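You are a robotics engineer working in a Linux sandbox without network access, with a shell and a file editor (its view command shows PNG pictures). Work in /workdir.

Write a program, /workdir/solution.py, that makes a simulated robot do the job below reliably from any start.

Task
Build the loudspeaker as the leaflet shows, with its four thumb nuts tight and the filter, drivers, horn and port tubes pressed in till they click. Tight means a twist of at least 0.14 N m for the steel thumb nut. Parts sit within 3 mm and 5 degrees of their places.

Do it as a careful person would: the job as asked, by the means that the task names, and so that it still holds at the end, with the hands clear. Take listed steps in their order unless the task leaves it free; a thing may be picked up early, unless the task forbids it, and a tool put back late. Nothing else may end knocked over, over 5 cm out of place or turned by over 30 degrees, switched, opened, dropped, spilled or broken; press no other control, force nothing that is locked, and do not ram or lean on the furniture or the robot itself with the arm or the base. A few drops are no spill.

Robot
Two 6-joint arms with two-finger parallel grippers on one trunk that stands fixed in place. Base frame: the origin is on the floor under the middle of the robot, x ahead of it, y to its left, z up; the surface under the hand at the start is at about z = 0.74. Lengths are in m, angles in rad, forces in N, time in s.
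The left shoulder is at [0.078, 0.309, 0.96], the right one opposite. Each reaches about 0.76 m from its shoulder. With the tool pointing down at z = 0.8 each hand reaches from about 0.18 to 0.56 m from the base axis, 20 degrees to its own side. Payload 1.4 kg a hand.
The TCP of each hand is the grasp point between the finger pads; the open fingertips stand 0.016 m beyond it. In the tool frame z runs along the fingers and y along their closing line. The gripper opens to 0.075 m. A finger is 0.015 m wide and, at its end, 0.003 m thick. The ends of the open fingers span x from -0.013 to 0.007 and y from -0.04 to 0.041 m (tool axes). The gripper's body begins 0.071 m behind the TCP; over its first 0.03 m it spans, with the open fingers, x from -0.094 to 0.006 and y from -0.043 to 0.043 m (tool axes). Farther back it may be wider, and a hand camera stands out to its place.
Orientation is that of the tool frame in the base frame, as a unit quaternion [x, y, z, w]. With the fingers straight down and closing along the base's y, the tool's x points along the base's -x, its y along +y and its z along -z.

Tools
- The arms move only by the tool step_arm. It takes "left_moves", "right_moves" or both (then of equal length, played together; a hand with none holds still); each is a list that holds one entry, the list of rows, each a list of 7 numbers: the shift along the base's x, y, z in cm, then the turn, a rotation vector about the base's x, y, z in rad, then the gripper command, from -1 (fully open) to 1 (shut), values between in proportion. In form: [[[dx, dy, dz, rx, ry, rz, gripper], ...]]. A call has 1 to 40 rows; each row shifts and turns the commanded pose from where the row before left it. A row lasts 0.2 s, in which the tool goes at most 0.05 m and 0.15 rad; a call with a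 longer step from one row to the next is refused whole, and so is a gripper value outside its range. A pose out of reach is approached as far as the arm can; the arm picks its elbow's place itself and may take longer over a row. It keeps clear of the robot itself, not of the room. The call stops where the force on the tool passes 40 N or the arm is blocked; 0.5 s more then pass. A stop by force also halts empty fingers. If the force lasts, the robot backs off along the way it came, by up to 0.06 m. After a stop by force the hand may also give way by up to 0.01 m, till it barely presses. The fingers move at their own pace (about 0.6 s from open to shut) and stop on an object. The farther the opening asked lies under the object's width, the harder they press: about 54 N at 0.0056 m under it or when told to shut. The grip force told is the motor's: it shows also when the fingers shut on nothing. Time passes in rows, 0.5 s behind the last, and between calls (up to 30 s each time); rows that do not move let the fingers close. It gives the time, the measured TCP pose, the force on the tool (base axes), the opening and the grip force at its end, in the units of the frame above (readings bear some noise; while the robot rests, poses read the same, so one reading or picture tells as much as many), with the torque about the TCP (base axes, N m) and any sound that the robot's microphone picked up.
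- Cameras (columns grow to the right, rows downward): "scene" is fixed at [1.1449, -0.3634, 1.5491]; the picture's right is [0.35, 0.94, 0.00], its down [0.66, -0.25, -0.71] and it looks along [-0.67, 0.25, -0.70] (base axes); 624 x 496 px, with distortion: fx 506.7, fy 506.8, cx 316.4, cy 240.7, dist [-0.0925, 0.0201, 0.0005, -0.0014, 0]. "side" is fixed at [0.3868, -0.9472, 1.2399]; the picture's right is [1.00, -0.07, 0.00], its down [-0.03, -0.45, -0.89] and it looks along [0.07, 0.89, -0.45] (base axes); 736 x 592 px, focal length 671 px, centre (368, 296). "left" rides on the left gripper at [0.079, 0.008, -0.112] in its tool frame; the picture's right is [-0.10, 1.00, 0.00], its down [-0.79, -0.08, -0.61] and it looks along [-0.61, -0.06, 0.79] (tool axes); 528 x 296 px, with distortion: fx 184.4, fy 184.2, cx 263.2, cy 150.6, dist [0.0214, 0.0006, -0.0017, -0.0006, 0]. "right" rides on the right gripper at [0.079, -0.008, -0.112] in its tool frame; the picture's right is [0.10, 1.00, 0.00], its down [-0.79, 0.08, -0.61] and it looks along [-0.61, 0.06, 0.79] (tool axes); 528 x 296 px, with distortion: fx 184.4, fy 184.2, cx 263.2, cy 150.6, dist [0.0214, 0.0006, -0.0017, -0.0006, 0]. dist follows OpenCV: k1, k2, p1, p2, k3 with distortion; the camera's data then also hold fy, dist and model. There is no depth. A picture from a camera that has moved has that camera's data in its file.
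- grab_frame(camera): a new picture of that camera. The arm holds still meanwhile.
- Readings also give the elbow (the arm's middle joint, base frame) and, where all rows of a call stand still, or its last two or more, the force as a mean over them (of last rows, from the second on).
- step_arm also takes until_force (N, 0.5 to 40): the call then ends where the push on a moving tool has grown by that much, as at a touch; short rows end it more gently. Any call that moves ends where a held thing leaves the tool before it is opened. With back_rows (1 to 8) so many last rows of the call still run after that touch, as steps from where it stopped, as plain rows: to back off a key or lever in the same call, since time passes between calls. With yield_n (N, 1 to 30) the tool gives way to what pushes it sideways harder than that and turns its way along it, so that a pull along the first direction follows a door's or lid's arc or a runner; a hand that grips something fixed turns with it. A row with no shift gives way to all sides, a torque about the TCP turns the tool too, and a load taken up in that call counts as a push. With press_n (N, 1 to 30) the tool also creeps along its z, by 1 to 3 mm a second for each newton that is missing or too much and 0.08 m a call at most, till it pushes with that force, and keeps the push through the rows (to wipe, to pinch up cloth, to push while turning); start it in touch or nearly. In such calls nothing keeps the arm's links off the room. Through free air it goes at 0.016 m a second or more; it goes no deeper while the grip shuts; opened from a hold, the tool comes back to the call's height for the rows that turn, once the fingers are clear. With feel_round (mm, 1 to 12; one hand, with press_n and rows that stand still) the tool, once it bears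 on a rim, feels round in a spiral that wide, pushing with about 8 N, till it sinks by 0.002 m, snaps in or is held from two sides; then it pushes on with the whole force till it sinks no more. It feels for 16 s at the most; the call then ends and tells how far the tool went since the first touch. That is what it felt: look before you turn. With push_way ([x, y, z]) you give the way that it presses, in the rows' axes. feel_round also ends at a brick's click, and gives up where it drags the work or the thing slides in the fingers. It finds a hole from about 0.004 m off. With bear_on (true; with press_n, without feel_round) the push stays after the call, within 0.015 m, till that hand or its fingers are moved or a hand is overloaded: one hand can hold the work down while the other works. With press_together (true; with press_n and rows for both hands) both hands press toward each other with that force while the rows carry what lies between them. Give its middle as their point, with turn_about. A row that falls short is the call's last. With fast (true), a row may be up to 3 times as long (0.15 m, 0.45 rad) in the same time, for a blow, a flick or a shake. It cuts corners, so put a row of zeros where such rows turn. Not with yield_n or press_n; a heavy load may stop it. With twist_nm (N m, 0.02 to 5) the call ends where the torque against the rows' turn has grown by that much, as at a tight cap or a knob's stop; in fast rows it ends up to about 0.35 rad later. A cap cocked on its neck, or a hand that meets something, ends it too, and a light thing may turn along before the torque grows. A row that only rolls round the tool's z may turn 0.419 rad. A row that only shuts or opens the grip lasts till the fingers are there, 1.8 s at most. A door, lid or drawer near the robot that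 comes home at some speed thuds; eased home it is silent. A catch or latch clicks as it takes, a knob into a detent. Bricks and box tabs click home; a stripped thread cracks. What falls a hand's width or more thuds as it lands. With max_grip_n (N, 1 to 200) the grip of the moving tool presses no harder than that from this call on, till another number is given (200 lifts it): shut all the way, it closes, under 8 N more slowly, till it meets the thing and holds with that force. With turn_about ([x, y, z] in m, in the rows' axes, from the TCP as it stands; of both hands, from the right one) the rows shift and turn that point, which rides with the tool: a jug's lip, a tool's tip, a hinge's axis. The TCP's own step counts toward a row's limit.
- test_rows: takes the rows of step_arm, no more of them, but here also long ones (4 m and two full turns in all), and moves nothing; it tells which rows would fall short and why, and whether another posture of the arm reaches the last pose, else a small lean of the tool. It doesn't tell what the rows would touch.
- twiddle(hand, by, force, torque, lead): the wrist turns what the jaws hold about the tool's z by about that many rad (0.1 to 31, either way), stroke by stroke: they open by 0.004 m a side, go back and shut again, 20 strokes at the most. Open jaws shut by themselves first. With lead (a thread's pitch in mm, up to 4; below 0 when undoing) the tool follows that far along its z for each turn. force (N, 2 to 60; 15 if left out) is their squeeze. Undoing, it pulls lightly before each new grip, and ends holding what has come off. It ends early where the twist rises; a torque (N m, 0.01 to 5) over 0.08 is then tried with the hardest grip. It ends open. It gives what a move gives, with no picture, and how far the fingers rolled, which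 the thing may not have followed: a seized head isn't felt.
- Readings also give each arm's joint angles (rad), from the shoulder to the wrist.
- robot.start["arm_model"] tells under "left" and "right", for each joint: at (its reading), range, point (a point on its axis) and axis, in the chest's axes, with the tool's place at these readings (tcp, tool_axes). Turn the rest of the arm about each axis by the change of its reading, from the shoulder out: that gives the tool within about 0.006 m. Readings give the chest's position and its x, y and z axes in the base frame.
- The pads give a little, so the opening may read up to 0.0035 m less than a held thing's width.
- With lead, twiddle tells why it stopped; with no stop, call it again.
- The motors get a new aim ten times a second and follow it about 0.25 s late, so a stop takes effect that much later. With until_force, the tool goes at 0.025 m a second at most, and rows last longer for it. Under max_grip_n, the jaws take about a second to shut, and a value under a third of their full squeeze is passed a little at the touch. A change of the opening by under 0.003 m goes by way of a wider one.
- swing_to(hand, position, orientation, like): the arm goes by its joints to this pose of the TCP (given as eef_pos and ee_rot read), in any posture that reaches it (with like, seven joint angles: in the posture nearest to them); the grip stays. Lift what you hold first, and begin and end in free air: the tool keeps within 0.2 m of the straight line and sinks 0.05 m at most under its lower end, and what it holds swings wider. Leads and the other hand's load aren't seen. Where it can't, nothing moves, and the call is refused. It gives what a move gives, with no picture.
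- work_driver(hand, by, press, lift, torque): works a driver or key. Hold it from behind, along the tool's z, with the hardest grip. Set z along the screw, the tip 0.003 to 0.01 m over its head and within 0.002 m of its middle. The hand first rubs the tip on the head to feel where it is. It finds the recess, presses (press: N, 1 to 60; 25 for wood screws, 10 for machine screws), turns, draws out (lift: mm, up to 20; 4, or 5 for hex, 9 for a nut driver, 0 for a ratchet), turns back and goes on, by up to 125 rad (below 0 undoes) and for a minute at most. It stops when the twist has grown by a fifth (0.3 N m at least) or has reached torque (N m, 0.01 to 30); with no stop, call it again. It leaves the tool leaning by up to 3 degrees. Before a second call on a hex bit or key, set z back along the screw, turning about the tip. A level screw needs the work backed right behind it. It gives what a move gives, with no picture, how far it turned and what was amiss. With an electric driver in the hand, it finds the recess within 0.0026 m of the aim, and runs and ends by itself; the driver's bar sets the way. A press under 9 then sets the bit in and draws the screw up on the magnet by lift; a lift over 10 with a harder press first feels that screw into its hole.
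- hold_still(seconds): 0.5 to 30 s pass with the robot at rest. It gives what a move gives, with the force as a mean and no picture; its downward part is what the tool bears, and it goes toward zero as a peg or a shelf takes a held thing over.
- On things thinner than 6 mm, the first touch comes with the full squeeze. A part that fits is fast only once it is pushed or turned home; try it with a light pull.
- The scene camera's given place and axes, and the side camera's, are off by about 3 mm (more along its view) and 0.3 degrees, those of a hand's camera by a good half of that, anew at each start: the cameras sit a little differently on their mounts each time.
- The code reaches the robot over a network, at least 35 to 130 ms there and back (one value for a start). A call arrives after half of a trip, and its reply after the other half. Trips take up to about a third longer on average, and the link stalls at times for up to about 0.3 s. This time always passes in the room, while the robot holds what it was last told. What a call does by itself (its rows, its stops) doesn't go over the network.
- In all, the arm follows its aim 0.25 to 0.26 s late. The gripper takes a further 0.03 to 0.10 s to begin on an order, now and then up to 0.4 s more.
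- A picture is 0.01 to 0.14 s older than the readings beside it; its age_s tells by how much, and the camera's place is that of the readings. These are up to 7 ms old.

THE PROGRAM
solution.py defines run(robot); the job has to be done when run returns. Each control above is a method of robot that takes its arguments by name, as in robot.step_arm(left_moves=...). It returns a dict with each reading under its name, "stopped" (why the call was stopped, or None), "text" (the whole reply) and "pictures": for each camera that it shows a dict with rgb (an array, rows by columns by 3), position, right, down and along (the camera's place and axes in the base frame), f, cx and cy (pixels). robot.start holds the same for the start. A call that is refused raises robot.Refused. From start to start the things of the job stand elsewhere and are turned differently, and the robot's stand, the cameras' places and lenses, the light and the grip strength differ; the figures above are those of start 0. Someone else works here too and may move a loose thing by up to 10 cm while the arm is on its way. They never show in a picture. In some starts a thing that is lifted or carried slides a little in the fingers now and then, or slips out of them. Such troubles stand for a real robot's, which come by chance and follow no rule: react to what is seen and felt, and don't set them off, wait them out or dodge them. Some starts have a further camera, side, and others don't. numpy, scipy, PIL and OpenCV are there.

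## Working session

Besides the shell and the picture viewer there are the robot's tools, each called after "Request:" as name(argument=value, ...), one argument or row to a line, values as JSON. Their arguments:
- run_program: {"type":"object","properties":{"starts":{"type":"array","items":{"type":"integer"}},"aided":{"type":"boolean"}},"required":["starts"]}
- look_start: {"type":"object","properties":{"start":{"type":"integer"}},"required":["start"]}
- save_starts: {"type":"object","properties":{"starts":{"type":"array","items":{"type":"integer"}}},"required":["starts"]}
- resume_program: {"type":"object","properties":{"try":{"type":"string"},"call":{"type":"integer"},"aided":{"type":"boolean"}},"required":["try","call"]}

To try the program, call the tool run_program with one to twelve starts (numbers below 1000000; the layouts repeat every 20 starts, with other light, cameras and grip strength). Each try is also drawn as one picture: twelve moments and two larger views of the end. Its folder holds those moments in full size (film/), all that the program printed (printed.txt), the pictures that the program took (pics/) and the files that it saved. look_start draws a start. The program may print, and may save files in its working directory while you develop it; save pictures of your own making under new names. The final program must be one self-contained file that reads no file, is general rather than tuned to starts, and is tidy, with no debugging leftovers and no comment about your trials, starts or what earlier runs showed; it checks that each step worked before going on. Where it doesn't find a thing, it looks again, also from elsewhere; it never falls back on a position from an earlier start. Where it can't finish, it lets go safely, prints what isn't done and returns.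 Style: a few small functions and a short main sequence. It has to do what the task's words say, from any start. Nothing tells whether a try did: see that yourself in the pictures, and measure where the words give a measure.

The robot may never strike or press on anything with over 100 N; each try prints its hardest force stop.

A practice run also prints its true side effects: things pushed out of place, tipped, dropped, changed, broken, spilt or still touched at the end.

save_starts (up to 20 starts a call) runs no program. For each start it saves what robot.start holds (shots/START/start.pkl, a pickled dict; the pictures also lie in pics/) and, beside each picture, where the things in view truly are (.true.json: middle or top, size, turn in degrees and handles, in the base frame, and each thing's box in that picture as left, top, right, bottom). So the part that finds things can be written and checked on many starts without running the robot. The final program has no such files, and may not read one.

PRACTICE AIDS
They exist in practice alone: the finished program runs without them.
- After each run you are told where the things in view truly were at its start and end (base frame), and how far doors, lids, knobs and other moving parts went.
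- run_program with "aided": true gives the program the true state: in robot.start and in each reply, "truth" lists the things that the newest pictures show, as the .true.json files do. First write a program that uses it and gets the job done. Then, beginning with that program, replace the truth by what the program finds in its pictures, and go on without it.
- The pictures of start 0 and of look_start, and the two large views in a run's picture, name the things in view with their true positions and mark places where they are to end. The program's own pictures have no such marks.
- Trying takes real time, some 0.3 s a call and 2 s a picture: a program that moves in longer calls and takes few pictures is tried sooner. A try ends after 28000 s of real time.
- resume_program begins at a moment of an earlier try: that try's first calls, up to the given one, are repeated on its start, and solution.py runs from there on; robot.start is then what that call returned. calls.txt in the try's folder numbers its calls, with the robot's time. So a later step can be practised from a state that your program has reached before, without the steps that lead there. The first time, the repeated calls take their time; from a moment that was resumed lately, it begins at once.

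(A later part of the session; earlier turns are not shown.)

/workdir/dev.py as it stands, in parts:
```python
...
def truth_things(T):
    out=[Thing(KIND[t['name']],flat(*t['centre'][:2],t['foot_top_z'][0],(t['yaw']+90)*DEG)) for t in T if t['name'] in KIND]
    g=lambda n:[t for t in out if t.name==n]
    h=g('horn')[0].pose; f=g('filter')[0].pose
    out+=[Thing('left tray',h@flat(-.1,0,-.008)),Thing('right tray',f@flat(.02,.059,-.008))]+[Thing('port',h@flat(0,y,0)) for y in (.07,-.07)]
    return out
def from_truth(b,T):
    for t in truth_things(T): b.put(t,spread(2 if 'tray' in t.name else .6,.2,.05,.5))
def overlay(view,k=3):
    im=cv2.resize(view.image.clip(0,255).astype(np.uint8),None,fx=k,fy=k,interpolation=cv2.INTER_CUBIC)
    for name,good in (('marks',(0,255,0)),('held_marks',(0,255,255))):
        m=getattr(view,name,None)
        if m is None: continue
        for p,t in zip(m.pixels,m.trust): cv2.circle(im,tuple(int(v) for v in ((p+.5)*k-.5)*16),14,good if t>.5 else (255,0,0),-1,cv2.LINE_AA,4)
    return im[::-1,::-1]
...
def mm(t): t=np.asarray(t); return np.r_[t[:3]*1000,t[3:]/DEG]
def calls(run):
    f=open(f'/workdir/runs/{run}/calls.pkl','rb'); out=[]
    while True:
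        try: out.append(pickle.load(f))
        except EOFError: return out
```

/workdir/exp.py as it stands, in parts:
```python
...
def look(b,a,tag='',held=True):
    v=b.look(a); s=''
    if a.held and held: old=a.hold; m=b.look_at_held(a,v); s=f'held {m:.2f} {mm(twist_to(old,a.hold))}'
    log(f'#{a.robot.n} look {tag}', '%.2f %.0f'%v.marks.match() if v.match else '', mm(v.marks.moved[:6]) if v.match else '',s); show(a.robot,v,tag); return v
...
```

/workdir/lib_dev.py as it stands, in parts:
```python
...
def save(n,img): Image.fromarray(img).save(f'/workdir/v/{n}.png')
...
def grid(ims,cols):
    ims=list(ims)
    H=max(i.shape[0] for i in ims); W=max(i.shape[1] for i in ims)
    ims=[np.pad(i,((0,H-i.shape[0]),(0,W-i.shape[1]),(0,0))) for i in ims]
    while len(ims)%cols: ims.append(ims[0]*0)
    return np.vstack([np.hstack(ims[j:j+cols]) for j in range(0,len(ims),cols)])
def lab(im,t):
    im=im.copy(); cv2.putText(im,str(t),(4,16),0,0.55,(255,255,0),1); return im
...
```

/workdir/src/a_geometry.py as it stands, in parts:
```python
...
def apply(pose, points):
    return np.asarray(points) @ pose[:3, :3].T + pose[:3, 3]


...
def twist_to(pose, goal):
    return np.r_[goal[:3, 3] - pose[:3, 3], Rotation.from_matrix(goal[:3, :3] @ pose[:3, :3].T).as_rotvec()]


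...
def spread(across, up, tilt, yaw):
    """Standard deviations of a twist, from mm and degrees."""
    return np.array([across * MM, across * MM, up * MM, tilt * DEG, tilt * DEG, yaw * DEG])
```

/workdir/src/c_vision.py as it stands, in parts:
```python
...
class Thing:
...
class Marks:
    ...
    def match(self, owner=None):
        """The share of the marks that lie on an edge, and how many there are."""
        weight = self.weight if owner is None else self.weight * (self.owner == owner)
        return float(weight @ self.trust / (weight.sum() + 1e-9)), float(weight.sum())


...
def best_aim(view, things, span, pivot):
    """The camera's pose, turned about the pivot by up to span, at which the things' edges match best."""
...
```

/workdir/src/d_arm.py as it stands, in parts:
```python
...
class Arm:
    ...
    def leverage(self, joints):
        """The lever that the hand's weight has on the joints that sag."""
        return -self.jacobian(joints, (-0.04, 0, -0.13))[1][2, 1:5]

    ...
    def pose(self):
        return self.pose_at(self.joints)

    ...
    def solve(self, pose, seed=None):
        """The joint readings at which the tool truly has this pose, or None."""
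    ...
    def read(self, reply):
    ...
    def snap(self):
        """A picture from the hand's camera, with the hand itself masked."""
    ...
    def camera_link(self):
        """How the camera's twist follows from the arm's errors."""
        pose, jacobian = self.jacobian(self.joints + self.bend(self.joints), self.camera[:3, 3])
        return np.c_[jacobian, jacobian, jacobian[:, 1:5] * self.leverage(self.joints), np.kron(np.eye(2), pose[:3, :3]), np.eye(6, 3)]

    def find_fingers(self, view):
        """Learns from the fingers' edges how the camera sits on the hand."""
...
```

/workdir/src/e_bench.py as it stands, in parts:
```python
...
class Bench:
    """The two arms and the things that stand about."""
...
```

```bash
cd /workdir/runs; for s in 0 1 5 6; do echo "--- $s"; grep -v -e survey -e arrive -e settled 007_start$s/log.txt | cut -c1-200; done
```

```text
--- 0
#8 look hover 0.80 579 [-0.5 -1.2 -1.4 -0.  -0.4 -0.3] 
#10 look at 0.76 460 [ 1.2  0.7 -1.  -0.  -0.1 -0.1] 
#12 shut err [-0.1  0.4 -0.4  0.  -0.2  0.2] w 35.4 F [-0.4  0.5  0.6] M [ 0.3  0.5 -0.1]
#14 look lifted 0.79 487 [ 0.1  0.9  0.2  0.1 -0.1  0.2] held 0.86 [-0.1 -0.1 -0.2 -0.1  0.4  0.1]
hold vs ideal [-0.2 -0.1 -0.7 -0.1  0.5  0.1] 0.0354
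#16 look  0.82 701 [-1.5  0.6  0.3 -0.1  0.   0.4] held 0.79 [-0.2 -0.1  0.4  0.2 -0.6  0.2]
#18 look  0.79 370 [ 0.  -0.3  0.   0.2  0.1 -0.1] 
#18 over part [-1.  -2.5 10.7  0.1  0.2 -0.6] w 35.4 F [-1.6 -2.   0.3] M [ 0.  -0.1 -0.3]
#19 over part [ 0.7  0.   8.9  0.2 -0.2  0.2] w 35.4 F [-3.7 -2.2 -0.8] M [ 0.7 -0.2 -0.1]
== checkpoint over at call 19 t=26.2
#20 touch part [-0.   0.   3.5  0.1 -0.1 -0.1] w 35.4 F [2.2 1.3 0.2] M [-0.5  0.7  0. ]
#21 wig 2 part [ 0.6 -0.7  1.2  0.2  0.1 -0.1] w 35.4 F [-3.2 -2.  -0.3] M [ 0.8 -0.7  0.1]
#22 look  0.77 300 [-0.3  0.2  0.1 -0.1  0.   0.1] 
TRUE filter [([0.557, -0.08, 0.766], -94.0, 0)]
#22  part [ 0.3 -0.3  1.3  0.2  0.1  0.1] w 35.4 F [-3.2 -2.  -0.3] M [ 0.8 -0.7  0.1]
  #23 t=31.1 step_arm {} stopped=None | heard: snap
#23 press 4 part [ 0.2 -1.1 -0.5  0.2  0.1  0. ] w 35.4 F [-3.1 -1.6  3.9] M [-3.2  4.2 -1.3]
#24 press 7 part [-0.3 -0.9 -0.8  0.1  0.2  0.1] w 35.4 F [0.5 1.  6.6] M [-2.   1.2 -1.3]
#25 press 10 part [-1.1 -0.1 -1.6  0.1  0.3  0.2] w 35.4 F [ 0.7 -0.6 10.5] M [-0.3  1.   0.1]
#26 press 14 part [-2.7  1.  -2.1  0.   0.4  0.3] w 35.4 F [ 6.3  2.6 13.3] M [-1.3  4.9  0.8]
#27 press 18 part [-3.2 -1.7 -3.5  0.   0.8  0.2] w 35.4 F [-0.3  1.5 16.8] M [-1.3  1.5  0.4]
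#28 press 23 part [-5.6 -3.5 -6.2 -0.3  1.3  0.2] w 35.4 F [ 2.3  1.  21. ] M [-0.1 -1.1 -0.9]
#29 press 28 part [-6.5 -3.9 -7.4 -0.4  1.4  0.2] w 35.4 F [ 5.2  2.4 26. ] M [-2.2  2.6 -0.7]
#30 eased part [0.3 0.5 0.1 0.2 0.  0.2] w 35.4 F [-1.2  0.2 -2. ] M [ 3.5 -4.4  0.9]
#33 look done 0.80 781 [-0.2  0.3  0.3 -0.1  0.   0. ] 
[-0.2  0.4  1.4  0.5  0.6  0.2]
TRUE filter [([0.557, -0.08, 0.765], -94.0, 0)]
TRUE cabinet [([0.557, -0.08, 0.787], -94.0, 0)]
--- 1
#8 look hover 0.51 582 [ 5.6  2.5 -5.1  0.6  0.1  0.2] 
#10 look at 0.53 455 [ 0.   0.2  0.3  0.1 -0.4 -0. ] 
#13 shut err [ 0.4 -0.8 -0.1 -0.2 -0.1  0. ] w 34.8 F [ 2.6 -1.6 -0.4] M [ 0.2  0.6 -0.5]
#15 look lifted 0.53 477 [-0.9 -0.4 -0.1  0.4 -0.2  0. ] held 0.48 [0. 0. 0. 0. 0. 0.]
hold vs ideal [-0.1  0.  -0.6  0.   0.1  0. ] 0.0348
#17 look  0.49 778 [ 0.1 -0.9  1.2  0.1 -0.7  0.1] held 0.54 [0. 0. 0. 0. 0. 0.]
#19 look  0.40 353 [-0.2 -0.3  0.   0.3 -0.  -0. ] 
#19 over part [-0.2 -1.1 10.2  0.1 -0.1 -0.3] w 34.8 F [ 0.6  0.5 -0.5] M [-0.4  0.2 -0.3]
#20 over part [-1.6 -0.6  8.3 -0.1  0.2  0.3] w 34.8 F [-1.2 -0.9 -0.8] M [ 0.   0.3 -0.1]
== checkpoint over at call 20 t=27.1
#21 touch part [ 0.6  0.1  7.3  0.1 -0.2 -0. ] w 34.8 F [1.6 0.6 1.5] M [-0.5 -0.2  0.3]
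#22 wig 2 part [ 0.5 -0.6  7.3  0.1  0.1  0.2] w 34.8 F [-2.6 -2.8  1.9] M [ 0.1 -0.4  0. ]
#23 wig 3 part [0.8 1.7 7.1 0.2 0.  0.3] w 34.8 F [2.9 1.7 0.9] M [-0.2  0.7  0.5]
#24 wig 4 part [1.3 1.  3.3 0.5 0.7 0.1] w 34.8 F [-3.5 -2.5  0.5] M [0.8 0.1 0. ]
#25 wig 5 part [0.6 3.1 3.9 0.5 0.8 0.3] w 34.8 F [ 4.7  2.1 -0.2] M [0.4 0.4 0.5]
#26 wig 6 part [ 0.4  1.7  3.5  0.4  1.1 -0. ] w 34.8 F [-4.8 -2.2  0.4] M [1.3 0.  0.4]
#27 wig 7 part [0.7 1.9 2.8 0.4 1.4 0.3] w 34.8 F [-8.5 -4.6  1.4] M [ 1.  -0.1  0.4]
#28 look  0.43 281 [ 0.1  0.  -1.2 -0.2 -0.5 -0. ] 
TRUE filter [([0.546, -0.084, 0.766], -90.0, 2)]
#28  part [1.7 1.6 2.7 0.2 1.  0.2] w 34.8 F [-8.5 -4.6  1.4] M [ 1.  -0.1  0.4]
  #29 t=42.8 step_arm {} stopped=None | heard: snap
#29 press 4 part [ 0.5  1.7  1.2  0.1 -0.   0.2] w 34.8 F [5.6 3.5 4.4] M [-3.2  3.8 -0.1]
#30 press 7 part [0.2 1.2 0.3 0.2 0.1 0.2] w 34.8 F [2.6 3.1 6.7] M [-3.1  2.6 -0.4]
#31 press 10 part [-0.6  2.1 -0.2  0.2  0.1  0.3] w 34.8 F [0.9 2.2 8.6] M [-1.9  1.7 -0.4]
#32 press 14 part [-1.6  1.8 -1.3  0.2  0.3  0.3] w 34.8 F [ 1.9  1.5 12.7] M [-2.6  3.4 -0.4]
#33 press 18 part [-3.7  1.5 -2.8  0.3  0.5  0.4] w 34.8 F [-5.3 -1.1 15.7] M [-0.8 -3.7 -0.8]
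#34 press 23 part [-5.8  1.3 -5.   0.1  0.9  0.5] w 34.8 F [-1.9  0.3 21.2] M [ 0.9 -1.6  0.4]
#35 press 28 part [-7.6  1.5 -7.1  0.1  1.3  0.6] w 34.8 F [ 2.6  2.  25.4] M [-0.2  1.7  0.4]
#36 eased part [ 0.5  1.5  1.7  0.3 -0.4  0.1] w 34.8 F [-1.7  0.5 -2.5] M [-0.6  0.   0.2]
#39 look done 0.79 887 [ 0.4 -1.   3.7 -0.2 -0.1 -0. ] 
[0.6 1.  0.8 1.7 6.  0.4]
TRUE filter [([0.545, -0.083, 0.765], -90.0, 0)]
TRUE cabinet [([0.545, -0.083, 0.787], -90.0, 0)]
--- 5
#8 look hover 0.78 442 [-0.1 -3.6 -1.  -0.3 -0.2 -0. ] 
#10 look at 0.81 358 [ 0.7 -1.7  0.4  0.   0.  -0.1] 
#11 shut err [-0.7 -1.  -0.6  0.   0.4 -0.2] w 60.5 F [-0.7 -1.4  0.4] M [0.5 1.  0.4]
#13 look lifted 0.80 197 [-0.6 -1.  -0.5 -0.2  0.2 -0.1] held 0.83 [-0.5 -0.3 -0.   0.4  0.1 -0.1]
hold vs ideal [-1.9 -0.3 -0.3  0.4  0.1 -0.1] 0.0605
TRUE baffle [([0.371, -0.096, 0.792], -90.0, 2)]
#15 look  0.62 42 [ 0.3 -0.2  0.3 -0.  -0.1 -0.1] held 0.84 [-0.   0.2  0.  -0.3  0.  -0.1]
#15 over part [-1.9  0.7 28.2 -0.5  1.1  0.5] w 60.5 F [-4.4 -2.9 -3. ] M [0.5 0.  0.4]
TRUE baffle [([0.541, -0.068, 0.853], -93.0, 1)]
#17 look  0.64 34 [ 0.4  0.4  0.8  0.2 -0.2 -0. ] held 0.86 [-0.  -0.  -0.  -0.1 -0.   0. ]
#17 over part [-0.3 -0.9 19.2 -0.1  0.7 -0.4] w 60.5 F [ 4.6  1.7 -2.7] M [-0.1  1.1  0.3]
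#18 over part [ 0.9  0.5 21.7  0.  -0.2  0. ] w 60.5 F [ 3.5  1.6 -2.6] M [-0.3  1.3 -0.1]
TRUE baffle [([0.543, -0.07, 0.845], -93.0, 0)]
== checkpoint over at call 18 t=21.7
#19 touch part [-1.4  0.7 15.6  0.1  0.1 -0.1] w 60.5 F [ 8.8  3.1 -0.8] M [-3.7 -0.6  0.8]
#20 wig 2 part [-0.5 -0.7 12.7 -0.4  0.4 -0.1] w 60.5 F [-8.8 -4.7 -2.1] M [-0.7 -0.6  0.1]
#21 wig 3 part [ 0.  -2.  12.3 -0.3  0.6 -0.2] w 60.5 F [-11.  -5.  -3.] M [ 0.1  0.3 -0.5]
#22 wig 4 part [-0.1 -0.  12.1 -0.4  0.7 -0.2] w 60.5 F [ 4.2  1.8 -2.6] M [0.5 0.2 1. ]
#23 wig 5 part [-0.1 -0.2 11.3 -0.1  0.8 -0.4] w 60.5 F [-9.5 -4.7 -3.3] M [ 0.5 -0.1  0.9]
#24 look  0.66 36 [ 0.1  0.4  0.5  0.1 -0.1  0.1] held 0.87 [-0.  -0.1  0.  -0.   0.2  0. ]
TRUE baffle [([0.543, -0.071, 0.835], -94.0, 1)]
#25 down 0.012 part [-0.9  0.9  8.9 -0.   0.2  0. ] w 60.5 F [ 4.4  2.1 -3.3] M [ 0.3  0.6 -0.3]
#26 down 0.006 part [-1.   0.7  5.3  0.1 -0.1  0. ] w 60.5 F [ 0.1 -0.2 -1.4] M [ 0.3  0.8 -0.5]
#27 down 0 part [-1.   0.6  0.3  0.1 -0.2  0. ] w 60.5 F [-0.1 -0.5 -1.8] M [ 0.2  1.5 -0.6]
#28 down -0.003 part [-0.8  0.8 -0.6  0.2 -0.1  0. ] w 60.5 F [1.8 1.2 1.1] M [-0.2  1.5  0. ]
#31 look done 0.75 382 [-0.5  0.3  0.7  0.   0.  -0. ] 
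[-0.3  1.  -1.4  0.3 -0.  -0.1]
TRUE baffle [([0.542, -0.07, 0.822], -93.0, 0)]
TRUE cabinet [([0.543, -0.07, 0.787], -93.0, 0)]
== checkpoint on at call 31 t=39.5
--- 6
#8 look hover 0.73 428 [ 2.5  0.5 -2.  -0.5 -0.2 -0.1] 
#10 look at 0.72 352 [ 0.2 -1.8  0.5  0.1 -0.2 -0.1] 
#12 shut err [-1.1 -1.1 -0.9 -0.1  0.3 -0.2] w 60.2 F [ 1.4  0.2 -0.5] M [0.4 0.9 0.1]
#14 look lifted 0.83 191 [-0.7 -1.1 -0.3 -0.2  0.2 -0.3] held 0.74 [-4.7 -0.4  1.8  0.7 -0.1 -0.5]
hold vs ideal [-5.6 -0.4  1.   0.7  0.1 -0.5] 0.0602
TRUE baffle [([0.377, -0.083, 0.791], -93.0, 2)]
#16 look  0.76 48 [ 0.3  0.6  2.3  0.3 -0.3  0. ] held 0.88 [-1.1  0.   1.  -0.5 -0.1  0.3]
#16 over part [-2.9  2.8 27.4  0.4  1.5 -0.1] w 60.2 F [-7.9 -2.9 -4.1] M [ 0.1 -0.3 -0.1]
TRUE baffle [([0.552, -0.067, 0.853], -91.0, 2)]
#18 look  0.80 45 [ 0.1  0.   0.3  0.1 -0.  -0. ] held 0.87 [-0. -0.  0.  0.  0.  0.]
#18 over part [ 0.4  0.4 22.6  0.1  0.   0.1] w 60.2 F [10.8  4.  -1. ] M [0.2 1.4 0.5]
#19 over part [-0.1  1.  21.2  0.1  0.   0.2] w 60.2 F [ 7.4  2.2 -1.5] M [0.1 0.9 0.1]
TRUE baffle [([0.555, -0.07, 0.846], -91.0, 0)]
== checkpoint over at call 19 t=23.4
#20 touch part [-1.1 -0.2 13.9 -0.2  0.3 -0.3] w 60.2 F [ 3.6  2.7 -0.4] M [ 1.5  0.4 -0.4]
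#21 wig 2 part [-1.3  0.3 12.3 -0.3  0.9 -0. ] w 60.2 F [-4.4 -2.2 -2.5] M [ 0.6 -0.1 -0.1]
#22 wig 3 part [-2.1  0.3 10.6 -0.4  1.2 -0.2] w 60.2 F [-8.7 -3.5 -3.8] M [ 0.2 -0.2  0.5]
#23 look  0.78 39 [ 0.2  0.2  0.8  0.2 -0.1  0. ] held 0.87 [-0.1  0.   0.  -0.  -0.5  0. ]
TRUE baffle [([0.553, -0.069, 0.837], -91.0, 1)]
#24 down 0.012 part [-0.8  1.9  9.5  0.1  0.3 -0. ] w 60.2 F [ 4.6  1.6 -1.9] M [0.8 0.5 0.1]
#25 down 0.006 part [-1.8  2.   6.1  0.1  0.3 -0. ] w 60.2 F [-1.7 -0.6 -2.3] M [0.6 0.3 0. ]
#26 down 0 part [-2.   1.9 -0.7 -0.   0.6 -0.1] w 60.2 F [ 0.1 -0.2 -1.4] M [1.  0.3 0.4]
#27 down -0.003 part [-2.2  2.1 -2.1  0.1  0.6 -0.1] w 60.2 F [ 0.3  0.5 -0.2] M [ 1.9 -0.8 -0.2]
#30 look done 0.83 388 [-0.9 -0.9  1.1 -0.2  0.2 -0.4] 
[-0.7  1.6 -2.8  0.3  0.  -0.4]
TRUE baffle [([0.554, -0.069, 0.822], -91.0, 0)]
TRUE cabinet [([0.553, -0.068, 0.787], -91.0, 0)]
== checkpoint on at call 30 t=36.9
```

```bash
cd /workdir && grep survey runs/007_start1/log.txt; cat > ov.py <<'EOF'
import sys,glob
from lib_dev import *
run=sys.argv[1]; fs=[sorted(glob.glob(f'runs/{run}/ov/{int(n):04d}*'))[0] for n in sys.argv[2:]]
ims=[lab(np.array(Image.open(f)),f.split('/')[-1]) for f in fs]
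g=grid(ims,2 if len(ims)<=6 else 3)
k=min(1,1600/g.shape[1]); save('a',cv2.resize(g,None,fx=k,fy=k,interpolation=cv2.INTER_AREA))
EOF
python ov.py 007_start1 8 15 17 39; cd runs;  for s in 2 3 4; do echo "--- $s"; grep -v -e survey -e arrive -e settled 007_start$s/log.txt | cut -c1-150 | sed 's/ M \[.*//'; done
```

```text
survey (0.8199606812442841, 1529.1674776993918) [-3.5  4.7  2.6  2.3  1.7 -6. ]
survey (0.8117488691566065, 1071.4653993296145) [ 1.7  1.5 -0.4  0.4 -0.2 -0. ]
survey (0.8354551186707663, 764.4063157560756) [-1.  -2.7  0.8 -0.5  0.1 -0.1]
--- 2
roll 9
#8 look hover 0.79 622 [ 0.4  0.2  1.4  0.4 -0.3  0.1] 
#10 look at 0.78 655 [-0.1 -0.6  0.1  0.2  0.   0. ] 
#11 shut err [-4.1  0.8 -4.9 -0.   1.3  0. ] w 5.7 F [-4.9  0.4  0.2]
#12 up 0.006 err [-4.6  0.5 -3.7 -0.2  1.1  0.1] w 5.7 F [ 1.3 -0.4  0.5]
#13 up 0.012 err [-6.6  1.9 -1.8 -0.   0.6  0.1] w 5.7 F [ 8.5 -0.8 -3.5]
#14 up 0.018 err [-7.   2.2 -0.1  0.1  0.7  0.2] w 5.7 F [-0.6 -0.5 -4.4]
#15 up 0.024 err [-8.2  1.3 16.2  0.1  0.5  0.1] w 5.7 F [-10.6   0.6  -1.4]
#16 up 0.03 err [-6.9  1.4 27.8  0.   0.4  0.1] w 5.7 F [-9.8  0.7 -0.6]
#18 lifted err [-12.1   3.7  49.    0.1   0.1   0.2] w 5.5 F [ 2.9 -0.6 -0.7]
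0.722514612929732
TRUE brace [([0.614, -0.401, 0.834], -90.0, 9), ([0.669, -0.402, 0.78], -89.0, 0)]
#21 look  0.79 849 [-1.2  0.9 -0.8 -0.2 -0.   0.2] held 0.79 [-1.5  0.3  1.1 -0.1  0.9  0.4]
#21 over part [ 0.4  1.9 78.3  1.2 -0.3  0. ] w 5.5 F [-5.6 -3.3 -2. ]
#23 look  0.79 812 [ 0.2 -0.5 -0.3 -0.2 -0.1 -0.1] held 0.81 [-1.4  0.1  1.  -0.  -0.7  0.2]
#23 over part [-1.6 -3.5 73.1 -0.7 -0.1 -0.4] w 5.5 F [4.8 2.6 2.2]
== checkpoint over32 at call 23 t=33.7
#24 touch part [-0.6  2.4 64.9 -0.   0.   0.2] w 5.5 F [5.  2.7 4.2]
#25 wig 2 part [-0.2  1.7 63.8  0.3  0.4 -0.1] w 5.5 F [-7.6 -5.9 -1. ]
#26 wig 3 part [-0.2  2.  64.1  0.7  0.4  0.2] w 5.5 F [1.8 0.  0.1]
#27 wig 4 part [ 0.7  2.  64.9  0.4  0.4 -0.1] w 5.5 F [9.7 5.6 2.9]
#28 wig 5 part [-0.6  3.4 64.1  0.8  0.8 -0.1] w 5.5 F [9.3 5.3 2.6]
#29 wig 6 part [-0.6  1.8 64.7  0.6  1.   0.1] w 5.5 F [10.3  7.5  3.2]
#30 wig 7 part [ 2.7  1.4 64.2  0.4  0.7  0.1] w 5.5 F [2.3 1.1 3.5]
#31 wig 8 part [ 5.2 -1.6 60.7  0.   0.5 -0.3] w 5.5 F [12.1  6.7  1. ]
#32 down 0.056 part [ 0.  -2.1 55.1 -0.3  0.  -0.1] w 5.5 F [4.  2.1 0.4]
#33 down 0.052 part [-2.3 -1.7 49.2 -0.1  0.  -0.2] w 5.5 F [2.8 1.9 0.2]
#34 down 0.048 part [-2.1 -1.8 47.1 -0.1 -0.  -0.1] w 5.5 F [3.2 2.2 1.2]
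#35 down 0.04 part [-1.4 -1.5 47.  -0.3 -0.2  0. ] w 5.5 F [1.4 0.4 3.7]
#36 down 0.025 part [ 0.8 -4.9 40.7 -1.2 -0.8  0.2] w 5.5 F [0.9 0.5 3.6]
#37 down 0.01 part [ 0.6 -5.2 28.9 -1.4 -0.5  0.1] w 5.5 F [1.  1.3 5.9]
#38 down 0 part [ 0.7 -5.1 22.4 -1.7 -0.4  0.1] w 5.5 F [-2.5  0.6  6.6]
#39 down -0.004 part [ 0.9 -5.6 19.8 -1.9 -0.   0.1] w 5.5 F [-4.8 -0.5  6.5]
#42 look done 0.78 913 [-0.4  0.2 -0.5 -0.3 -0.1  0.1] 
[ 4.5 -1.6 20.2  0.5 -2.8  0.3]
TRUE brace [([0.545, -0.043, 0.784], -4.0, 0), ([0.669, -0.402, 0.78], -89.0, 0)]
TRUE cabinet [([0.543, -0.075, 0.787], -94.0, 0)]
roll 20
#44 look hover 0.78 407 [ 0.8 -2.7 -1.4  0.1 -0.  -0.4] 
#46 look at 0.80 393 [ 1.2  1.4  2.3  0.2 -0.3  0.1] 
#49 shut err [-6.1 -1.   0.6 -0.4  1.9  0.4] w 6.2 F [-4.2  0.5  2. ]
#50 up 0.006 err [-7.5 -1.   0.3 -0.4  2.1  0.2] w 6.2 F [ 3.5 -0.2  0.5]
#51 up 0.012 err [-8.5 -0.8  0.9 -0.3  2.6  0.2] w 6.0 F [-10.9   1.4  -1.4]
#52 up 0.018 err [-10.   -0.7   2.6  -0.2   3.3   0.1] w 6.0 F [-3.8 -0.5 -0.8]
#53 up 0.024 err [-13.1   0.8   7.1   0.2   2.7   0.2] w 5.6 F [ 6.9 -0.5 -2.5]
#54 up 0.03 err [-13.8   1.2  12.3   0.2   2.7   0.2] w 5.5 F [-2.5 -0.5 -4. ]
#56 lifted err [-11.2   1.2  51.6   0.1  -0.2  -0. ] w 5.0 F [ 4.7 -1.   0.5]
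0.6591920390419035
TRUE brace [([0.545, -0.043, 0.784], -4.0, 0), ([0.668, -0.403, 0.834], -92.0, 20)]
#59 look  0.73 797 [-0.5  0.7  0.1 -0.1 -0.   0. ] held 0.76 [-0.1  0.3  1.  -0.1 -0.9  0.2]
#59 over part [ 1.9 -0.6 81.9 -1.  -0.7  0. ] w 5.0 F [2.8 1.3 0. ]
#61 look  0.72 810 [-0.3 -0.1  0.  -0.1  0.  -0. ] held 0.78 [-0.6  0.3  0.8 -0.2 -1.6  0. ]
#61 over part [-0.5 -1.  71.7 -1.4 -0.5  0.3] w 5.0 F [0.5 0.7 1.9]
== checkpoint over-32 at call 61 t=88.7
#62 touch part [-0.5 -0.6 62.6  0.1 -0.  -0.2] w 5.0 F [8.6 4.1 1.5]
#63 down 0.056 part [-0.7 -0.3 56.4  0.1 -0.1 -0.2] w 5.0 F [0.5 0.3 1.1]
#64 down 0.052 part [ 0.3 -0.4 50.2  0.  -0.2 -0.2] w 5.0 F [-6.1 -3.4 -1.1]
#65 down 0.048 part [-0.1 -0.8 45.4 -0.1 -0.3 -0.3] w 5.0 F [2.9 1.5 1.3]
#66 down 0.04 part [-0.  -0.8 37.8  0.  -0.2 -0.3] w 5.0 F [-2.7 -1.2 -0.2]
#67 down 0.025 part [ 0.  -1.3 26.  -0.1 -0.3 -0.3] w 5.0 F [1.  0.1 1.2]
#68 down 0.01 part [ 0.7 -1.1 16.2 -0.1 -0.3 -0.3] w 5.0 F [-0.7  0.7  2.6]
#69 down 0 part [ 0.9 -1.4 12.5 -0.3 -0.4 -0.3] w 5.0 F [0.1 0.8 4.8]
#70 down -0.004 part [ 0.8 -1.7 11.1 -0.3 -0.4 -0.3] w 5.0 F [-0.5 -0.4  4.9]
#73 look done 0.71 927 [-0.4  0.5  0.2 -0.1 -0.1  0. ] 
[ 0.9 -0.1 11.3  0.6 -0.5 -0.2]
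TRUE brace [([0.545, -0.043, 0.784], -4.0, 0), ([0.541, -0.107, 0.784], -4.0, 0)]
TRUE cabinet [([0.543, -0.075, 0.787], -94.0, 0)]
--- 3
roll 19
#8 look hover 0.81 559 [-1.1 -0.8  0.4  0.5  0.4  0. ] 
#10 look at 0.74 542 [ 0.1 -0.8  0.9  0.1 -0.1 -0.1] 
#13 shut err [-4.2  0.3 -3.1 -0.1  1.4  0.2] w 7.7 F [-3.3  0.2  0.3]
#14 up 0.006 err [-7.6  0.5 -2.4 -0.2  0.7  0.2] w 7.4 F [14.8 -1.  -2.9]
#15 up 0.012 err [-11.8   1.8   0.    0.3   1.5   0.1] w 5.9 F [-4.   0.3 -0.3]
#16 up 0.018 err [-12.2   2.1   2.3   0.4   1.8   0.2] w 5.8 F [-3.7  0.9 -2.6]
#17 up 0.024 err [-13.2   3.1   4.9   0.8   2.1   0.3] w 5.4 F [-2.4  1.3 -3. ]
#18 up 0.03 err [-7.8  2.2 25.   0.5  0.5  0.2] w 5.4 F [-9.5  0.4 -0.1]
#20 lifted err [-13.    3.6  45.2   0.4   0.5   0. ] w 4.9 F [-0.8  0.3 -1.1]
0.7459710174158938
TRUE brace [([0.623, -0.405, 0.78], -90.0, 0), ([0.663, -0.404, 0.83], -91.0, 19)]
#23 look  0.76 757 [ 0.7  0.5 -0.6 -0.3 -0.2  0.1] held 0.72 [-0.  -0.1  0.2  0.  -0.5  0.8]
#23 over part [ 1.2 -2.2 82.7 -0.7 -0.7 -0.7] w 4.9 F [1.8 0.4 0.4]
#25 look  0.75 801 [-0.1  0.2 -0.4 -0.1  0.   0.1] held 0.68 [-0.1  0.1  0.  -0.1  0.   0.2]
#25 over part [ 0.4  0.  73.  -0.1 -0.6 -0.1] w 4.9 F [ 0.5 -0.4  0.8]
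== checkpoint over-32 at call 25 t=35.2
#26 touch part [-1.6  0.3 63.6  0.3  0.4  0.3] w 4.9 F [-0.4 -0.6  0.8]
#27 wig 2 part [-1.6  0.6 60.9  0.5  0.6 -0.1] w 4.9 F [8.  2.6 0.2]
#28 down 0.056 part [-2.9  0.  54.9  0.2  0.5 -0.1] w 4.9 F [2.7 1.6 0. ]
#29 down 0.052 part [-2.6 -0.5 50.4 -0.1  0.3 -0.1] w 4.9 F [1.3 0.5 0.5]
#30 down 0.048 part [-2.6 -0.8 49.6 -0.1  0.3 -0.1] w 4.9 F [-1.4 -0.7  2. ]
#31 down 0.04 part [-2.4 -0.6 49.  -0.1  0.3 -0.1] w 4.9 F [0.7 0.5 5.5]
#32 down 0.025 part [-1.2 -5.5 45.5 -1.3 -0.1  0.1] w 4.9 F [1.6 1.9 8.1]
#33 down 0.01 part [-1.1 -6.7 43.8 -1.6 -0.1  0.2] w 4.9 F [ 1.9  2.2 13.9]
#34 down 0 part [ 0.2 -9.5 40.8 -2.5 -0.5  0.4] w 5.0 F [-2.7 -0.8 13.5]
#35 down -0.004 part [ 0.1 -9.9 40.3 -2.6 -0.5  0.4] w 5.0 F [-2.8 -1.4 14.7]
#38 look done 0.73 909 [ 0.1 -0.1 -0.3 -0.3 -0.2  0.1] 
[ 9.3 -0.8 43.  -0.4 -1.   0.5]
TRUE brace [([0.623, -0.405, 0.78], -90.0, 0), ([0.544, -0.11, 0.829], -2.0, 4)]
TRUE cabinet [([0.544, -0.078, 0.787], -93.0, 0)]
roll 9
#40 look hover 0.78 493 [-0.6 -0.3  0.2  0.3  0.1 -0. ] 
#42 look at 0.76 511 [ 0.  -0.   0.8  0.1 -0.2 -0. ] 
#45 shut err [-4.1  1.  -3.7 -0.   0.7 -0.1] w 5.6 F [ 0.9 -0.4  0.1]
#46 up 0.006 err [-4.3  1.1 -2.4  0.1  1.  -0. ] w 5.6 F [-4.3  0.6 -2.1]
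#47 up 0.012 err [-2.   0.8 10.7 -0.   0.5 -0. ] w 5.6 F [-1.7  0.2 -0.2]
#48 up 0.018 err [-5.8  1.5 17.9 -0.  -0.1 -0. ] w 5.6 F [ 6.2 -0.5 -0.5]
#49 up 0.024 err [-6.7  2.6 24.5  0.2  0.2 -0.1] w 5.6 F [-2.8 -0.7  0.7]
#50 up 0.03 err [-6.8  1.  30.5  0.2  0.1 -0.2] w 5.6 F [ 5.9 -1.1 -1.2]
#52 lifted err [-12.1   4.3  56.8   0.2  -0.2  -0.1] w 4.9 F [-1.2 -0.9 -1.3]
0.6545259338981703
TRUE brace [([0.613, -0.4, 0.843], -90.0, 9), ([0.544, -0.11, 0.829], -2.0, 4)]
#55 look  0.47 629 [-0.1 -0.7  1.4 -0.3 -0.2  0.5] held 0.69 [-2.   0.1  0.9 -0.3 -1.  -0. ]
#55 over part [-40.5 -15.1  94.   -2.6   5.7  -0.6] w 4.9 F [ 2.8 -3.6  3.6]
#57 look  0.64 951 [-0.7  0.6 -1.5 -0.2  0.1  0.1] held 0.72 [-0.2  0.2 -0.1  0.1 -0.2  0.3]
#57 over part [30.2 10.1 67.2  0.6 -4.2  1. ] w 4.9 F [1.2 1.  0.8]
== checkpoint over32 at call 57 t=74.9
#58 touch part [ 7.4  1.2 60.9  0.4 -1.8 -0.2] w 4.9 F [1.5 0.6 0.3]
#59 down 0.056 part [ 6.3  0.9 53.6  0.4 -1.6 -0.3] w 4.9 F [-0.3  0.5  0.2]
#60 down 0.052 part [ 6.5  0.6 49.3  0.4 -1.5 -0.3] w 4.9 F [0.  0.2 1.3]
#61 down 0.048 part [ 6.7  0.7 48.5  0.4 -1.6 -0.2] w 4.9 F [1.5 1.5 3.9]
#62 down 0.04 part [ 6.8 -1.5 46.9 -0.3 -1.7 -0.2] w 4.9 F [-4.1 -1.4  4.7]
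#63 down 0.025 part [ 7.8 -4.7 44.2 -1.1 -2.  -0.1] w 4.9 F [3.8 2.2 9.6]
#64 down 0.01 part [ 7.4 -6.  43.3 -1.7 -2.2 -0.2] w 4.9 F [-1.5  0.5 12.8]
#65 down 0 part [ 7.8 -6.4 43.1 -2.1 -2.2 -0.2] w 4.9 F [-3.4 -1.2 15.3]
#66 down -0.004 part [ 7.8 -6.9 42.8 -2.3 -2.1 -0.2] w 4.9 F [-3.   0.  16.4]
#69 look done 0.62 1003 [ 0.4 -0.  -0.8 -0.2 -0.1 -0.1] 
[ 8.2  5.8 44.5 -0.9 -1.2  0.2]
TRUE brace [([0.547, -0.04, 0.832], -4.0, 1), ([0.544, -0.082, 0.803], -3.0, 90)]
TRUE cabinet [([0.544, -0.078, 0.787], -93.0, 0)]
--- 4
cand 5
#8 look hover 0.72 549 [ 0.  -0.8 -1.4  0.4  0.  -0.1] 
#10 look at 0.70 265 [ 0.1 -0.4  0.3  0.2 -0.3 -0.2] 
#11 shut err [-0.7 -1.4 -3.4 -0.1 -0.1 -0.3] w 50.3 F [-1.5 -0.1  1.7]
#13 look lifted 0.72 474 [ 0.2 -0.6 -0.5  0.   0.1  0.1] held 0.72 [-4.5  0.  -2.1  0.2 -2.2 -0.2]
hold vs ideal [-4.3  0.  -2.8  0.2 -2.4 -0.2] 0.0503
#16 look  0.70 496 [-3.4 -0.9 -1.1 -0.4 -0.1  0.1] held 0.81 [-2.2  0.2  0.5  0.2 -0.8 -0.1]
#16 over part [-5.5  1.5 79.3  0.2  0.3  0.2] w 50.2 F [-5.7 -2.8  0.2]
#18 look  0.64 261 [-0.7  1.1  0.5 -0.4 -0.2  0. ] held 0.66 [-0.2 -0.1  1.7  0.2 -0.7  0.1]
#18 low part [ 0.5  2.4 15.   0.4 -0.7  0.2] w 50.2 F [1.  0.8 1.2]
#19 low part [ 1.7  1.2  1.7  0.3 -0.5  0.1] w 50.2 F [-11.2  -4.1   1.5]
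#22 look done 0.71 741 [-0.7 -0.7 -1.8 -0.1  0.1 -0. ] 
[ 2.  -1.7 -1.  -2.  -1.2  1.1]
TRUE pad [([0.563, -0.368, 0.758], -90.0, 0), ([0.556, 0.028, 0.762], 96.0, 0)]
TRUE cabinet [([0.559, -0.07, 0.787], -85.0, 0)]
cand 4
#25 look hover 0.71 522 [-0.9  0.9 -0.2  0.3 -0.   0. ] 
#27 look at 0.56 69 [ 0.4 -0.4 -0.3 -0.1 -0.2 -0.1] 
#30 shut err [-0.3  0.7  0.9 -0.  -0.   0.2] w 49.8 F [11.3  0.4 -0.7]
#32 look lifted 0.70 438 [-0.2 -0.2  0.2  0.1  0.  -0.3] held 0.62 [ 0.1  0.3  1.5  0.5 -2.4  0.3]
hold vs ideal [-1.2  0.3 -0.4  0.5 -2.4  0.3] 0.0498
#35 look  0.59 623 [ 1.4  1.5  0.   0.5 -0.2  0.3] held 0.35 [0. 0. 0. 0. 0. 0.]
#35 over part [  3.1   8.  121.2   2.   -1.7  -0.7] w 49.7 F [-6.7 -1.2  8.3]
#37 look  0.42 173 [ 0.1 -0.1  0.4  0.5 -0.2 -0. ] held 0.00 [0. 0. 0. 0. 0. 0.]
#37 low part [ 2.4 30.4  9.3  4.3  0.4  2.7] w 49.5 F [-7.7  5.7  3.9]
#38 low part [ 3.4 26.3  5.2  3.2 -1.   2.5] w 49.5 F [2.4 8.5 3.4]
#41 look done 0.64 695 [ 0.2  0.5  2.6 -0.2 -0.3  0. ] 
[-1.3 27.3  6.8  3.5  0.3  2.7]
TRUE pad [([0.568, -0.212, 0.762], -86.0, 180), ([0.554, 0.023, 0.762], 96.0, 0)]
TRUE cabinet [([0.557, -0.075, 0.787], -86.0, 0)]
```

View /workdir/v/a.png

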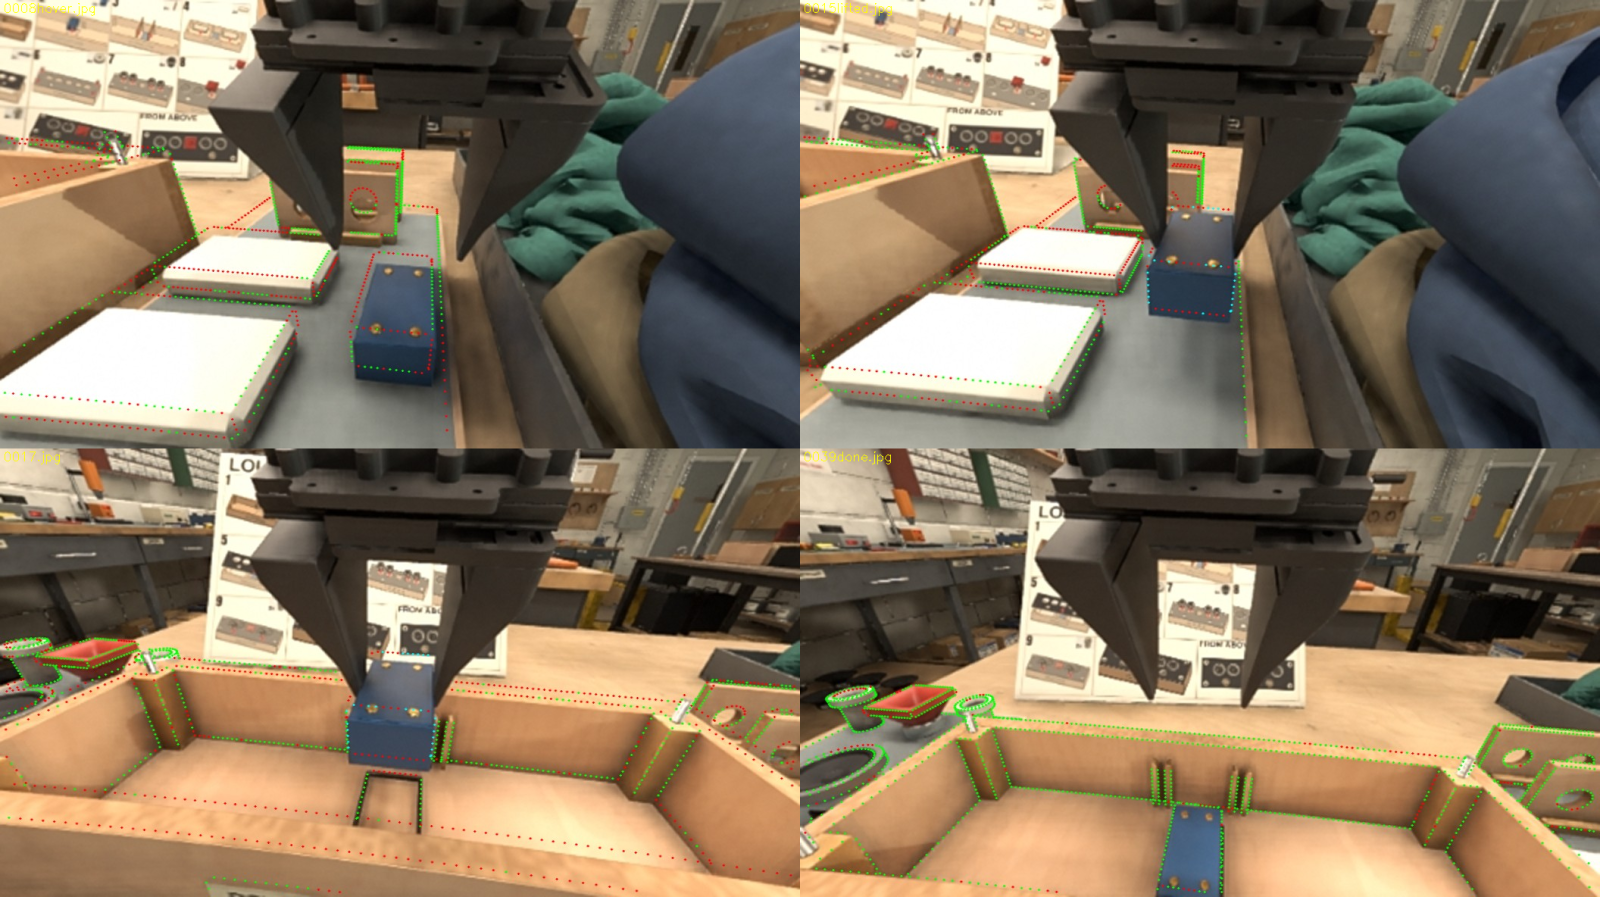

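```bash
cd /workdir && cat > jerr.py <<'EOF'
from dev import *
import sys
def table(run,side='right',skip=()):
    C=calls(run); r=type('R',(),{})(); r.start=C[0][2]; T=r.start['truth']
    b=Bench(r); a=getattr(b,side); out=[]; n=0; last=r.start
    for name,k,rep in C[1:]:
        n+=1
        if rep.get('truth'): T=[t for t in T if not any(u['name']==t['name'] for u in rep['truth'])]+rep['truth']
        if name!='grab_frame':
            last=rep; continue
        if k['camera']!=side: continue
        a.read(last); a.robot=type('R',(),{'grab_frame':lambda s,camera:rep})()
        th=[t for t in truth_things(r.start['truth']) if t.name not in skip and 'tray' not in t.name]
        v=a.snap(); nominal=v.pose.copy()
        link=a.camera_link(); best=None
        cov=link@b.belief.cov[np.ix_(b.belief.slots[a],b.belief.slots[a])]@link.T+np.diag(spread(2,2,.3,.3)**2)
        D=block_diag(cov,*[np.diag(spread(.3,.1,.01,.2)**2)]*len(th))
        v.pose=best_aim(v,th,.12,apply(a.pose,(0,0,-.2)))
        m=fit(v,[Thing(t.name,t.pose) for t in th],D,(7,7,4,2.5),(),[nominal]+[t.pose for t in th])
        e=np.linalg.solve(link[:,:6],twist_to(nominal,v.pose))
        lean=np.degrees(np.arccos(-a.pose[2,2]))
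        print(n,'%.2f %4.0f'%m.match(),'lean %2.0f'%lean,'q',np.round(a.joints,2),'lev',np.round(a.leverage(a.joints)*1e3),'off',np.round(e*1e3))
np.set_printoptions(precision=2)
if __name__=='__main__':
  for run in sys.argv[1:]: print(run); table(run,skip=('filter',))
EOF
python jerr.py 007_start1 006_start1 007_start0
```

```text
007_start1
2 0.81 1358 lean 10 q [ 0.28  0.4   1.45  1.11  1.54 -0.15] lev [370. 268.  16.   0.] off [-30.  22. -27.  23. -31.  83.]
4 0.80  943 lean 16 q [-0.06  0.39  1.6   0.87  1.63  0.01] lev [376. 276.  28.  -2.] off [-25.  29. -41.  27. -39.  87.]
6 0.84  752 lean 10 q [ 0.55  0.55  1.35  1.07  1.52 -0.6 ] lev [405. 268.  17.  -0.] off [-30.  21. -27.  26. -27.  83.]
8 0.74  457 lean 26 q [-0.36  0.73  1.51  0.43  1.43 -0.43] lev [451. 274.  46.   3.] off [-14.  26. -52.  26. -40. 103.]
10 0.67  343 lean 26 q [-0.36  0.77  1.59  0.32  1.45 -0.44] lev [445. 261.  46.   2.] off [-11.  32. -57.  23. -39. 110.]
15 0.73  472 lean 26 q [-0.36  0.7   1.55  0.44  1.45 -0.45] lev [442. 273.  45.   2.] off [-18.  28. -51.  26. -42. 104.]
17 0.77  828 lean 28 q [0.48 0.83 1.15 0.73 1.81 0.32] lev [486. 292.  43.  -7.] off [-31.  22. -43.  33. -38.  80.]
19 0.46  390 lean 28 q [0.47 0.9  1.29 0.51 1.8  0.32] lev [485. 278.  44.  -6.] off [ -6.  15. -16.   5. -62.  69.]
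28 0.44  332 lean 26 q [0.47 0.94 1.23 0.54 1.78 0.32] lev [491. 278.  42.  -6.] off [-15.   2.   5.  -2. -50.  72.]
39 0.77  860 lean 29 q [0.48 0.79 1.04 0.84 1.8  0.32] lev [486. 299.  46.  -6.] off [-33.  27. -49.  36. -39.  82.]
006_start1
2 0.81 1364 lean 10 q [ 0.28  0.39  1.46  1.11  1.54 -0.15] lev [370. 268.  16.   1.] off [-31.  22. -26.  22. -31.  83.]
4 0.80  947 lean 16 q [-0.06  0.39  1.59  0.88  1.63  0.01] lev [375. 276.  27.  -2.] off [-26.  28. -41.  27. -41.  86.]
6 0.75  461 lean 26 q [-0.36  0.73  1.52  0.44  1.44 -0.44] lev [449. 273.  44.   3.] off [-15.  26. -50.  25. -41. 102.]
8 0.69  322 lean 25 q [-0.36  0.8   1.54  0.36  1.47 -0.43] lev [450. 261.  44.   2.] off [-10.  32. -63.  33. -33. 107.]
14 0.73  461 lean 24 q [-0.36  0.73  1.51  0.48  1.46 -0.44] lev [448. 272.  42.   2.] off [-16.  29. -51.  26. -41. 102.]
16 0.77  844 lean 26 q [0.48 0.86 1.09 0.78 1.82 0.32] lev [490. 290.  40.  -7.] off [-30.  23. -44.  33. -37.  81.]
18 0.53  493 lean 27 q [0.47 0.91 1.22 0.57 1.81 0.33] lev [491. 282.  43.  -7.] off [-24. -22.  47. -42. -36.  67.]
24 0.45  451 lean 28 q [0.48 0.91 1.26 0.52 1.8  0.33] lev [489. 280.  44.  -6.] off [ -8.  -0.  -5.  33. -48. 104.]
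36 0.50  350 lean 28 q [0.48 0.91 1.29 0.48 1.8  0.32] lev [486. 277.  45.  -6.] off [ -9.  -1.   5.  -4. -18. 103.]
38 0.70  275 lean 36 q [0.5  0.89 1.4  0.28 1.88 0.32] lev [484. 280.  56.  -8.] off [   7.  -29.   61. -185.   22.   36.]
42 0.62  653 lean 30 q [0.52 0.81 1.37 0.47 1.82 0.35] lev [475. 283.  48.  -7.] off [-11.  39. -70.  43. -36.  86.]
007_start0
2 0.81 1348 lean 10 q [ 0.28  0.4   1.45  1.11  1.54 -0.15] lev [370. 268.  16.   1.] off [  1. -17.   6. -11.  18.  36.]
4 0.80  971 lean 14 q [-0.08  0.41  1.57  0.9   1.59  0.06] lev [379. 272.  24.  -0.] off [ -0. -20.   9. -14.  13.  35.]
6 0.84  720 lean 10 q [ 0.52  0.59  1.3   1.11  1.46 -0.56] lev [411. 264.  12.   2.] off [  2. -13.   2. -10.  20.  39.]
8 0.75  448 lean 25 q [-0.39  0.76  1.48  0.48  1.39 -0.39] lev [453. 271.  41.   5.] off [ -2. -22.  22. -33.  12.  40.]
10 0.67  340 lean 25 q [-0.37  0.82  1.52  0.39  1.4  -0.38] lev [451. 258.  41.   4.] off [ -1. -18.  26. -51.   6.  50.]
14 0.72  467 lean 24 q [-0.39  0.76  1.47  0.51  1.39 -0.39] lev [451. 270.  40.   5.] off [  3. -23.  25. -37.  11.  42.]
16 0.78  734 lean 25 q [0.45 0.93 0.98 0.83 1.79 0.43] lev [502. 290.  39.  -6.] off [  3. -29.  29. -26.  15.  33.]
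18 0.60  336 lean 24 q [0.44 1.   1.12 0.63 1.77 0.44] lev [501. 279.  39.  -5.] off [ 10.   2. -13. -38.  28.  37.]
22 0.55  260 lean 24 q [0.44 1.02 1.12 0.6  1.77 0.43] lev [502. 278.  39.  -5.] off [ -6.  -3.  -1. -58.  18.  11.]
33 0.77  766 lean 25 q [0.44 0.93 0.84 0.96 1.78 0.42] lev [504. 293.  41.  -5.] off [  2. -25.  22. -21.  15.  36.]
```

```bash
cd /workdir && cat > t.py <<'EOF'
from dev import *
from lib_dev import save,grid
np.set_printoptions(precision=1)
for run in ('007_start1',):
    C=calls(run); r=type('R',(),{})(); r.start=C[0][2]
    b=Bench(r); a=b.right; from_truth(b,r.start['truth']); n=0; ims=[]
    for name,k,rep in C[1:11]:
        n+=1
        if name!='grab_frame': a.read(rep); continue
        a.robot=type('R',(),{'grab_frame':lambda s,camera:rep})(); v=a.snap()
        if n<7: a.find_fingers(v)
        link=b.belief.link(a,a.camera_link(),[]); sd=np.sqrt(np.diag(link@b.belief.cov@link.T)); print(n,'sd',mm(sd), rep['pictures']['right']['age_s'])
        if n>7:
            p=v.pose; th=[Thing(t.name,t.pose) for t in b.things]
            D=block_diag(np.diag(spread(10,10,2,2)**2),*[np.diag(spread(.3,.1,.01,.2)**2)]*len(th))
            v.pose=best_aim(v,th,.06,apply(a.pose,(0,0,-.2)))
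            v.marks=m=fit(v,th,D,(7,7,4,2.5),(),[p]+[t.pose for t in th]); print('  free',m.match(),mm(m.moved[:6]),'sd',mm(np.sqrt(np.diag(m.doubt))[:6]),'joints',np.linalg.solve(a.camera_link()[:,:6],m.moved[:6])*1e3); ims.append(overlay(v,2)); v.pose=p
        else:
            b.look(a,v); print('  ekf',v.marks.match(),mm(v.marks.moved[:6]),a.errors*1e3)
    save('a',grid(ims,1))
EOF
python t.py
```

```text
2 sd [ 7.6  9.4 11.   1.9  3.1  2.4] 0.02
  ekf (0.8202401904975514, 1528.7766679271886) [-3.5  4.1  2.9  2.2  1.6 -6. ] [-25.6   8.1 -16.   21.1 -30.2  84.   -0.1   0.1  -0.1   0.4  -0.5   0.8  35.3  -7.6  90.6  15.   -1.3  -1.9   3.1   0.4   3.    2.6   0.1   0.2   1.4]
4 sd [1.2 1.1 1.1 0.3 0.4 0.2] 0.047
  ekf (0.8058157674133832, 1076.0519863916663) [ 1.8  2.5 -0.3  0.5 -0.2  0.2] [-21.3   7.4 -19.1  24.3 -34.8  88.    1.7   0.6  -0.6  -1.6  -4.5   1.4  36.2 -10.9  87.3  16.7  -1.2  -1.9   3.2   1.2   3.3   2.6   0.9  -0.2   0.5]
6 sd [1.1 1.1 1.3 0.3 0.4 0.3] 0.021
  ekf (0.8347102941167045, 763.5877143589903) [-0.9 -3.2  0.8 -0.6  0.1 -0.3] [-21.7   6.  -14.2  25.2 -31.   89.5  -2.2  -0.5   1.6   3.1   3.7  -0.3  29.6 -10.4  85.8  17.   -1.2  -1.9   3.3   0.5   3.5   2.1   1.4  -0.7   0.2]
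8 sd [1.6 1.3 1.6 0.3 0.4 0.3] 0.031
  free (0.760368657103918, 598.3887722193633) [ 5.   4.3  0.4  0.5 -1.1  0.2] sd [0.3 0.3 0.4 0.1 0.1 0.1] joints [  9.6  -1.1  -4.6 -10.1 -11.7  12.5]
10 sd [1.8 1.3 1.5 0.3 0.4 0.3] 0.041
  free (0.7023250668451776, 475.1858523840799) [ 6.2  4.8 -0.7  0.5 -1.1  0. ] sd [0.3 0.3 0.4 0.1 0.1 0.1] joints [ 11.6   3.   -8.  -12.6  -8.6  16.9]
```

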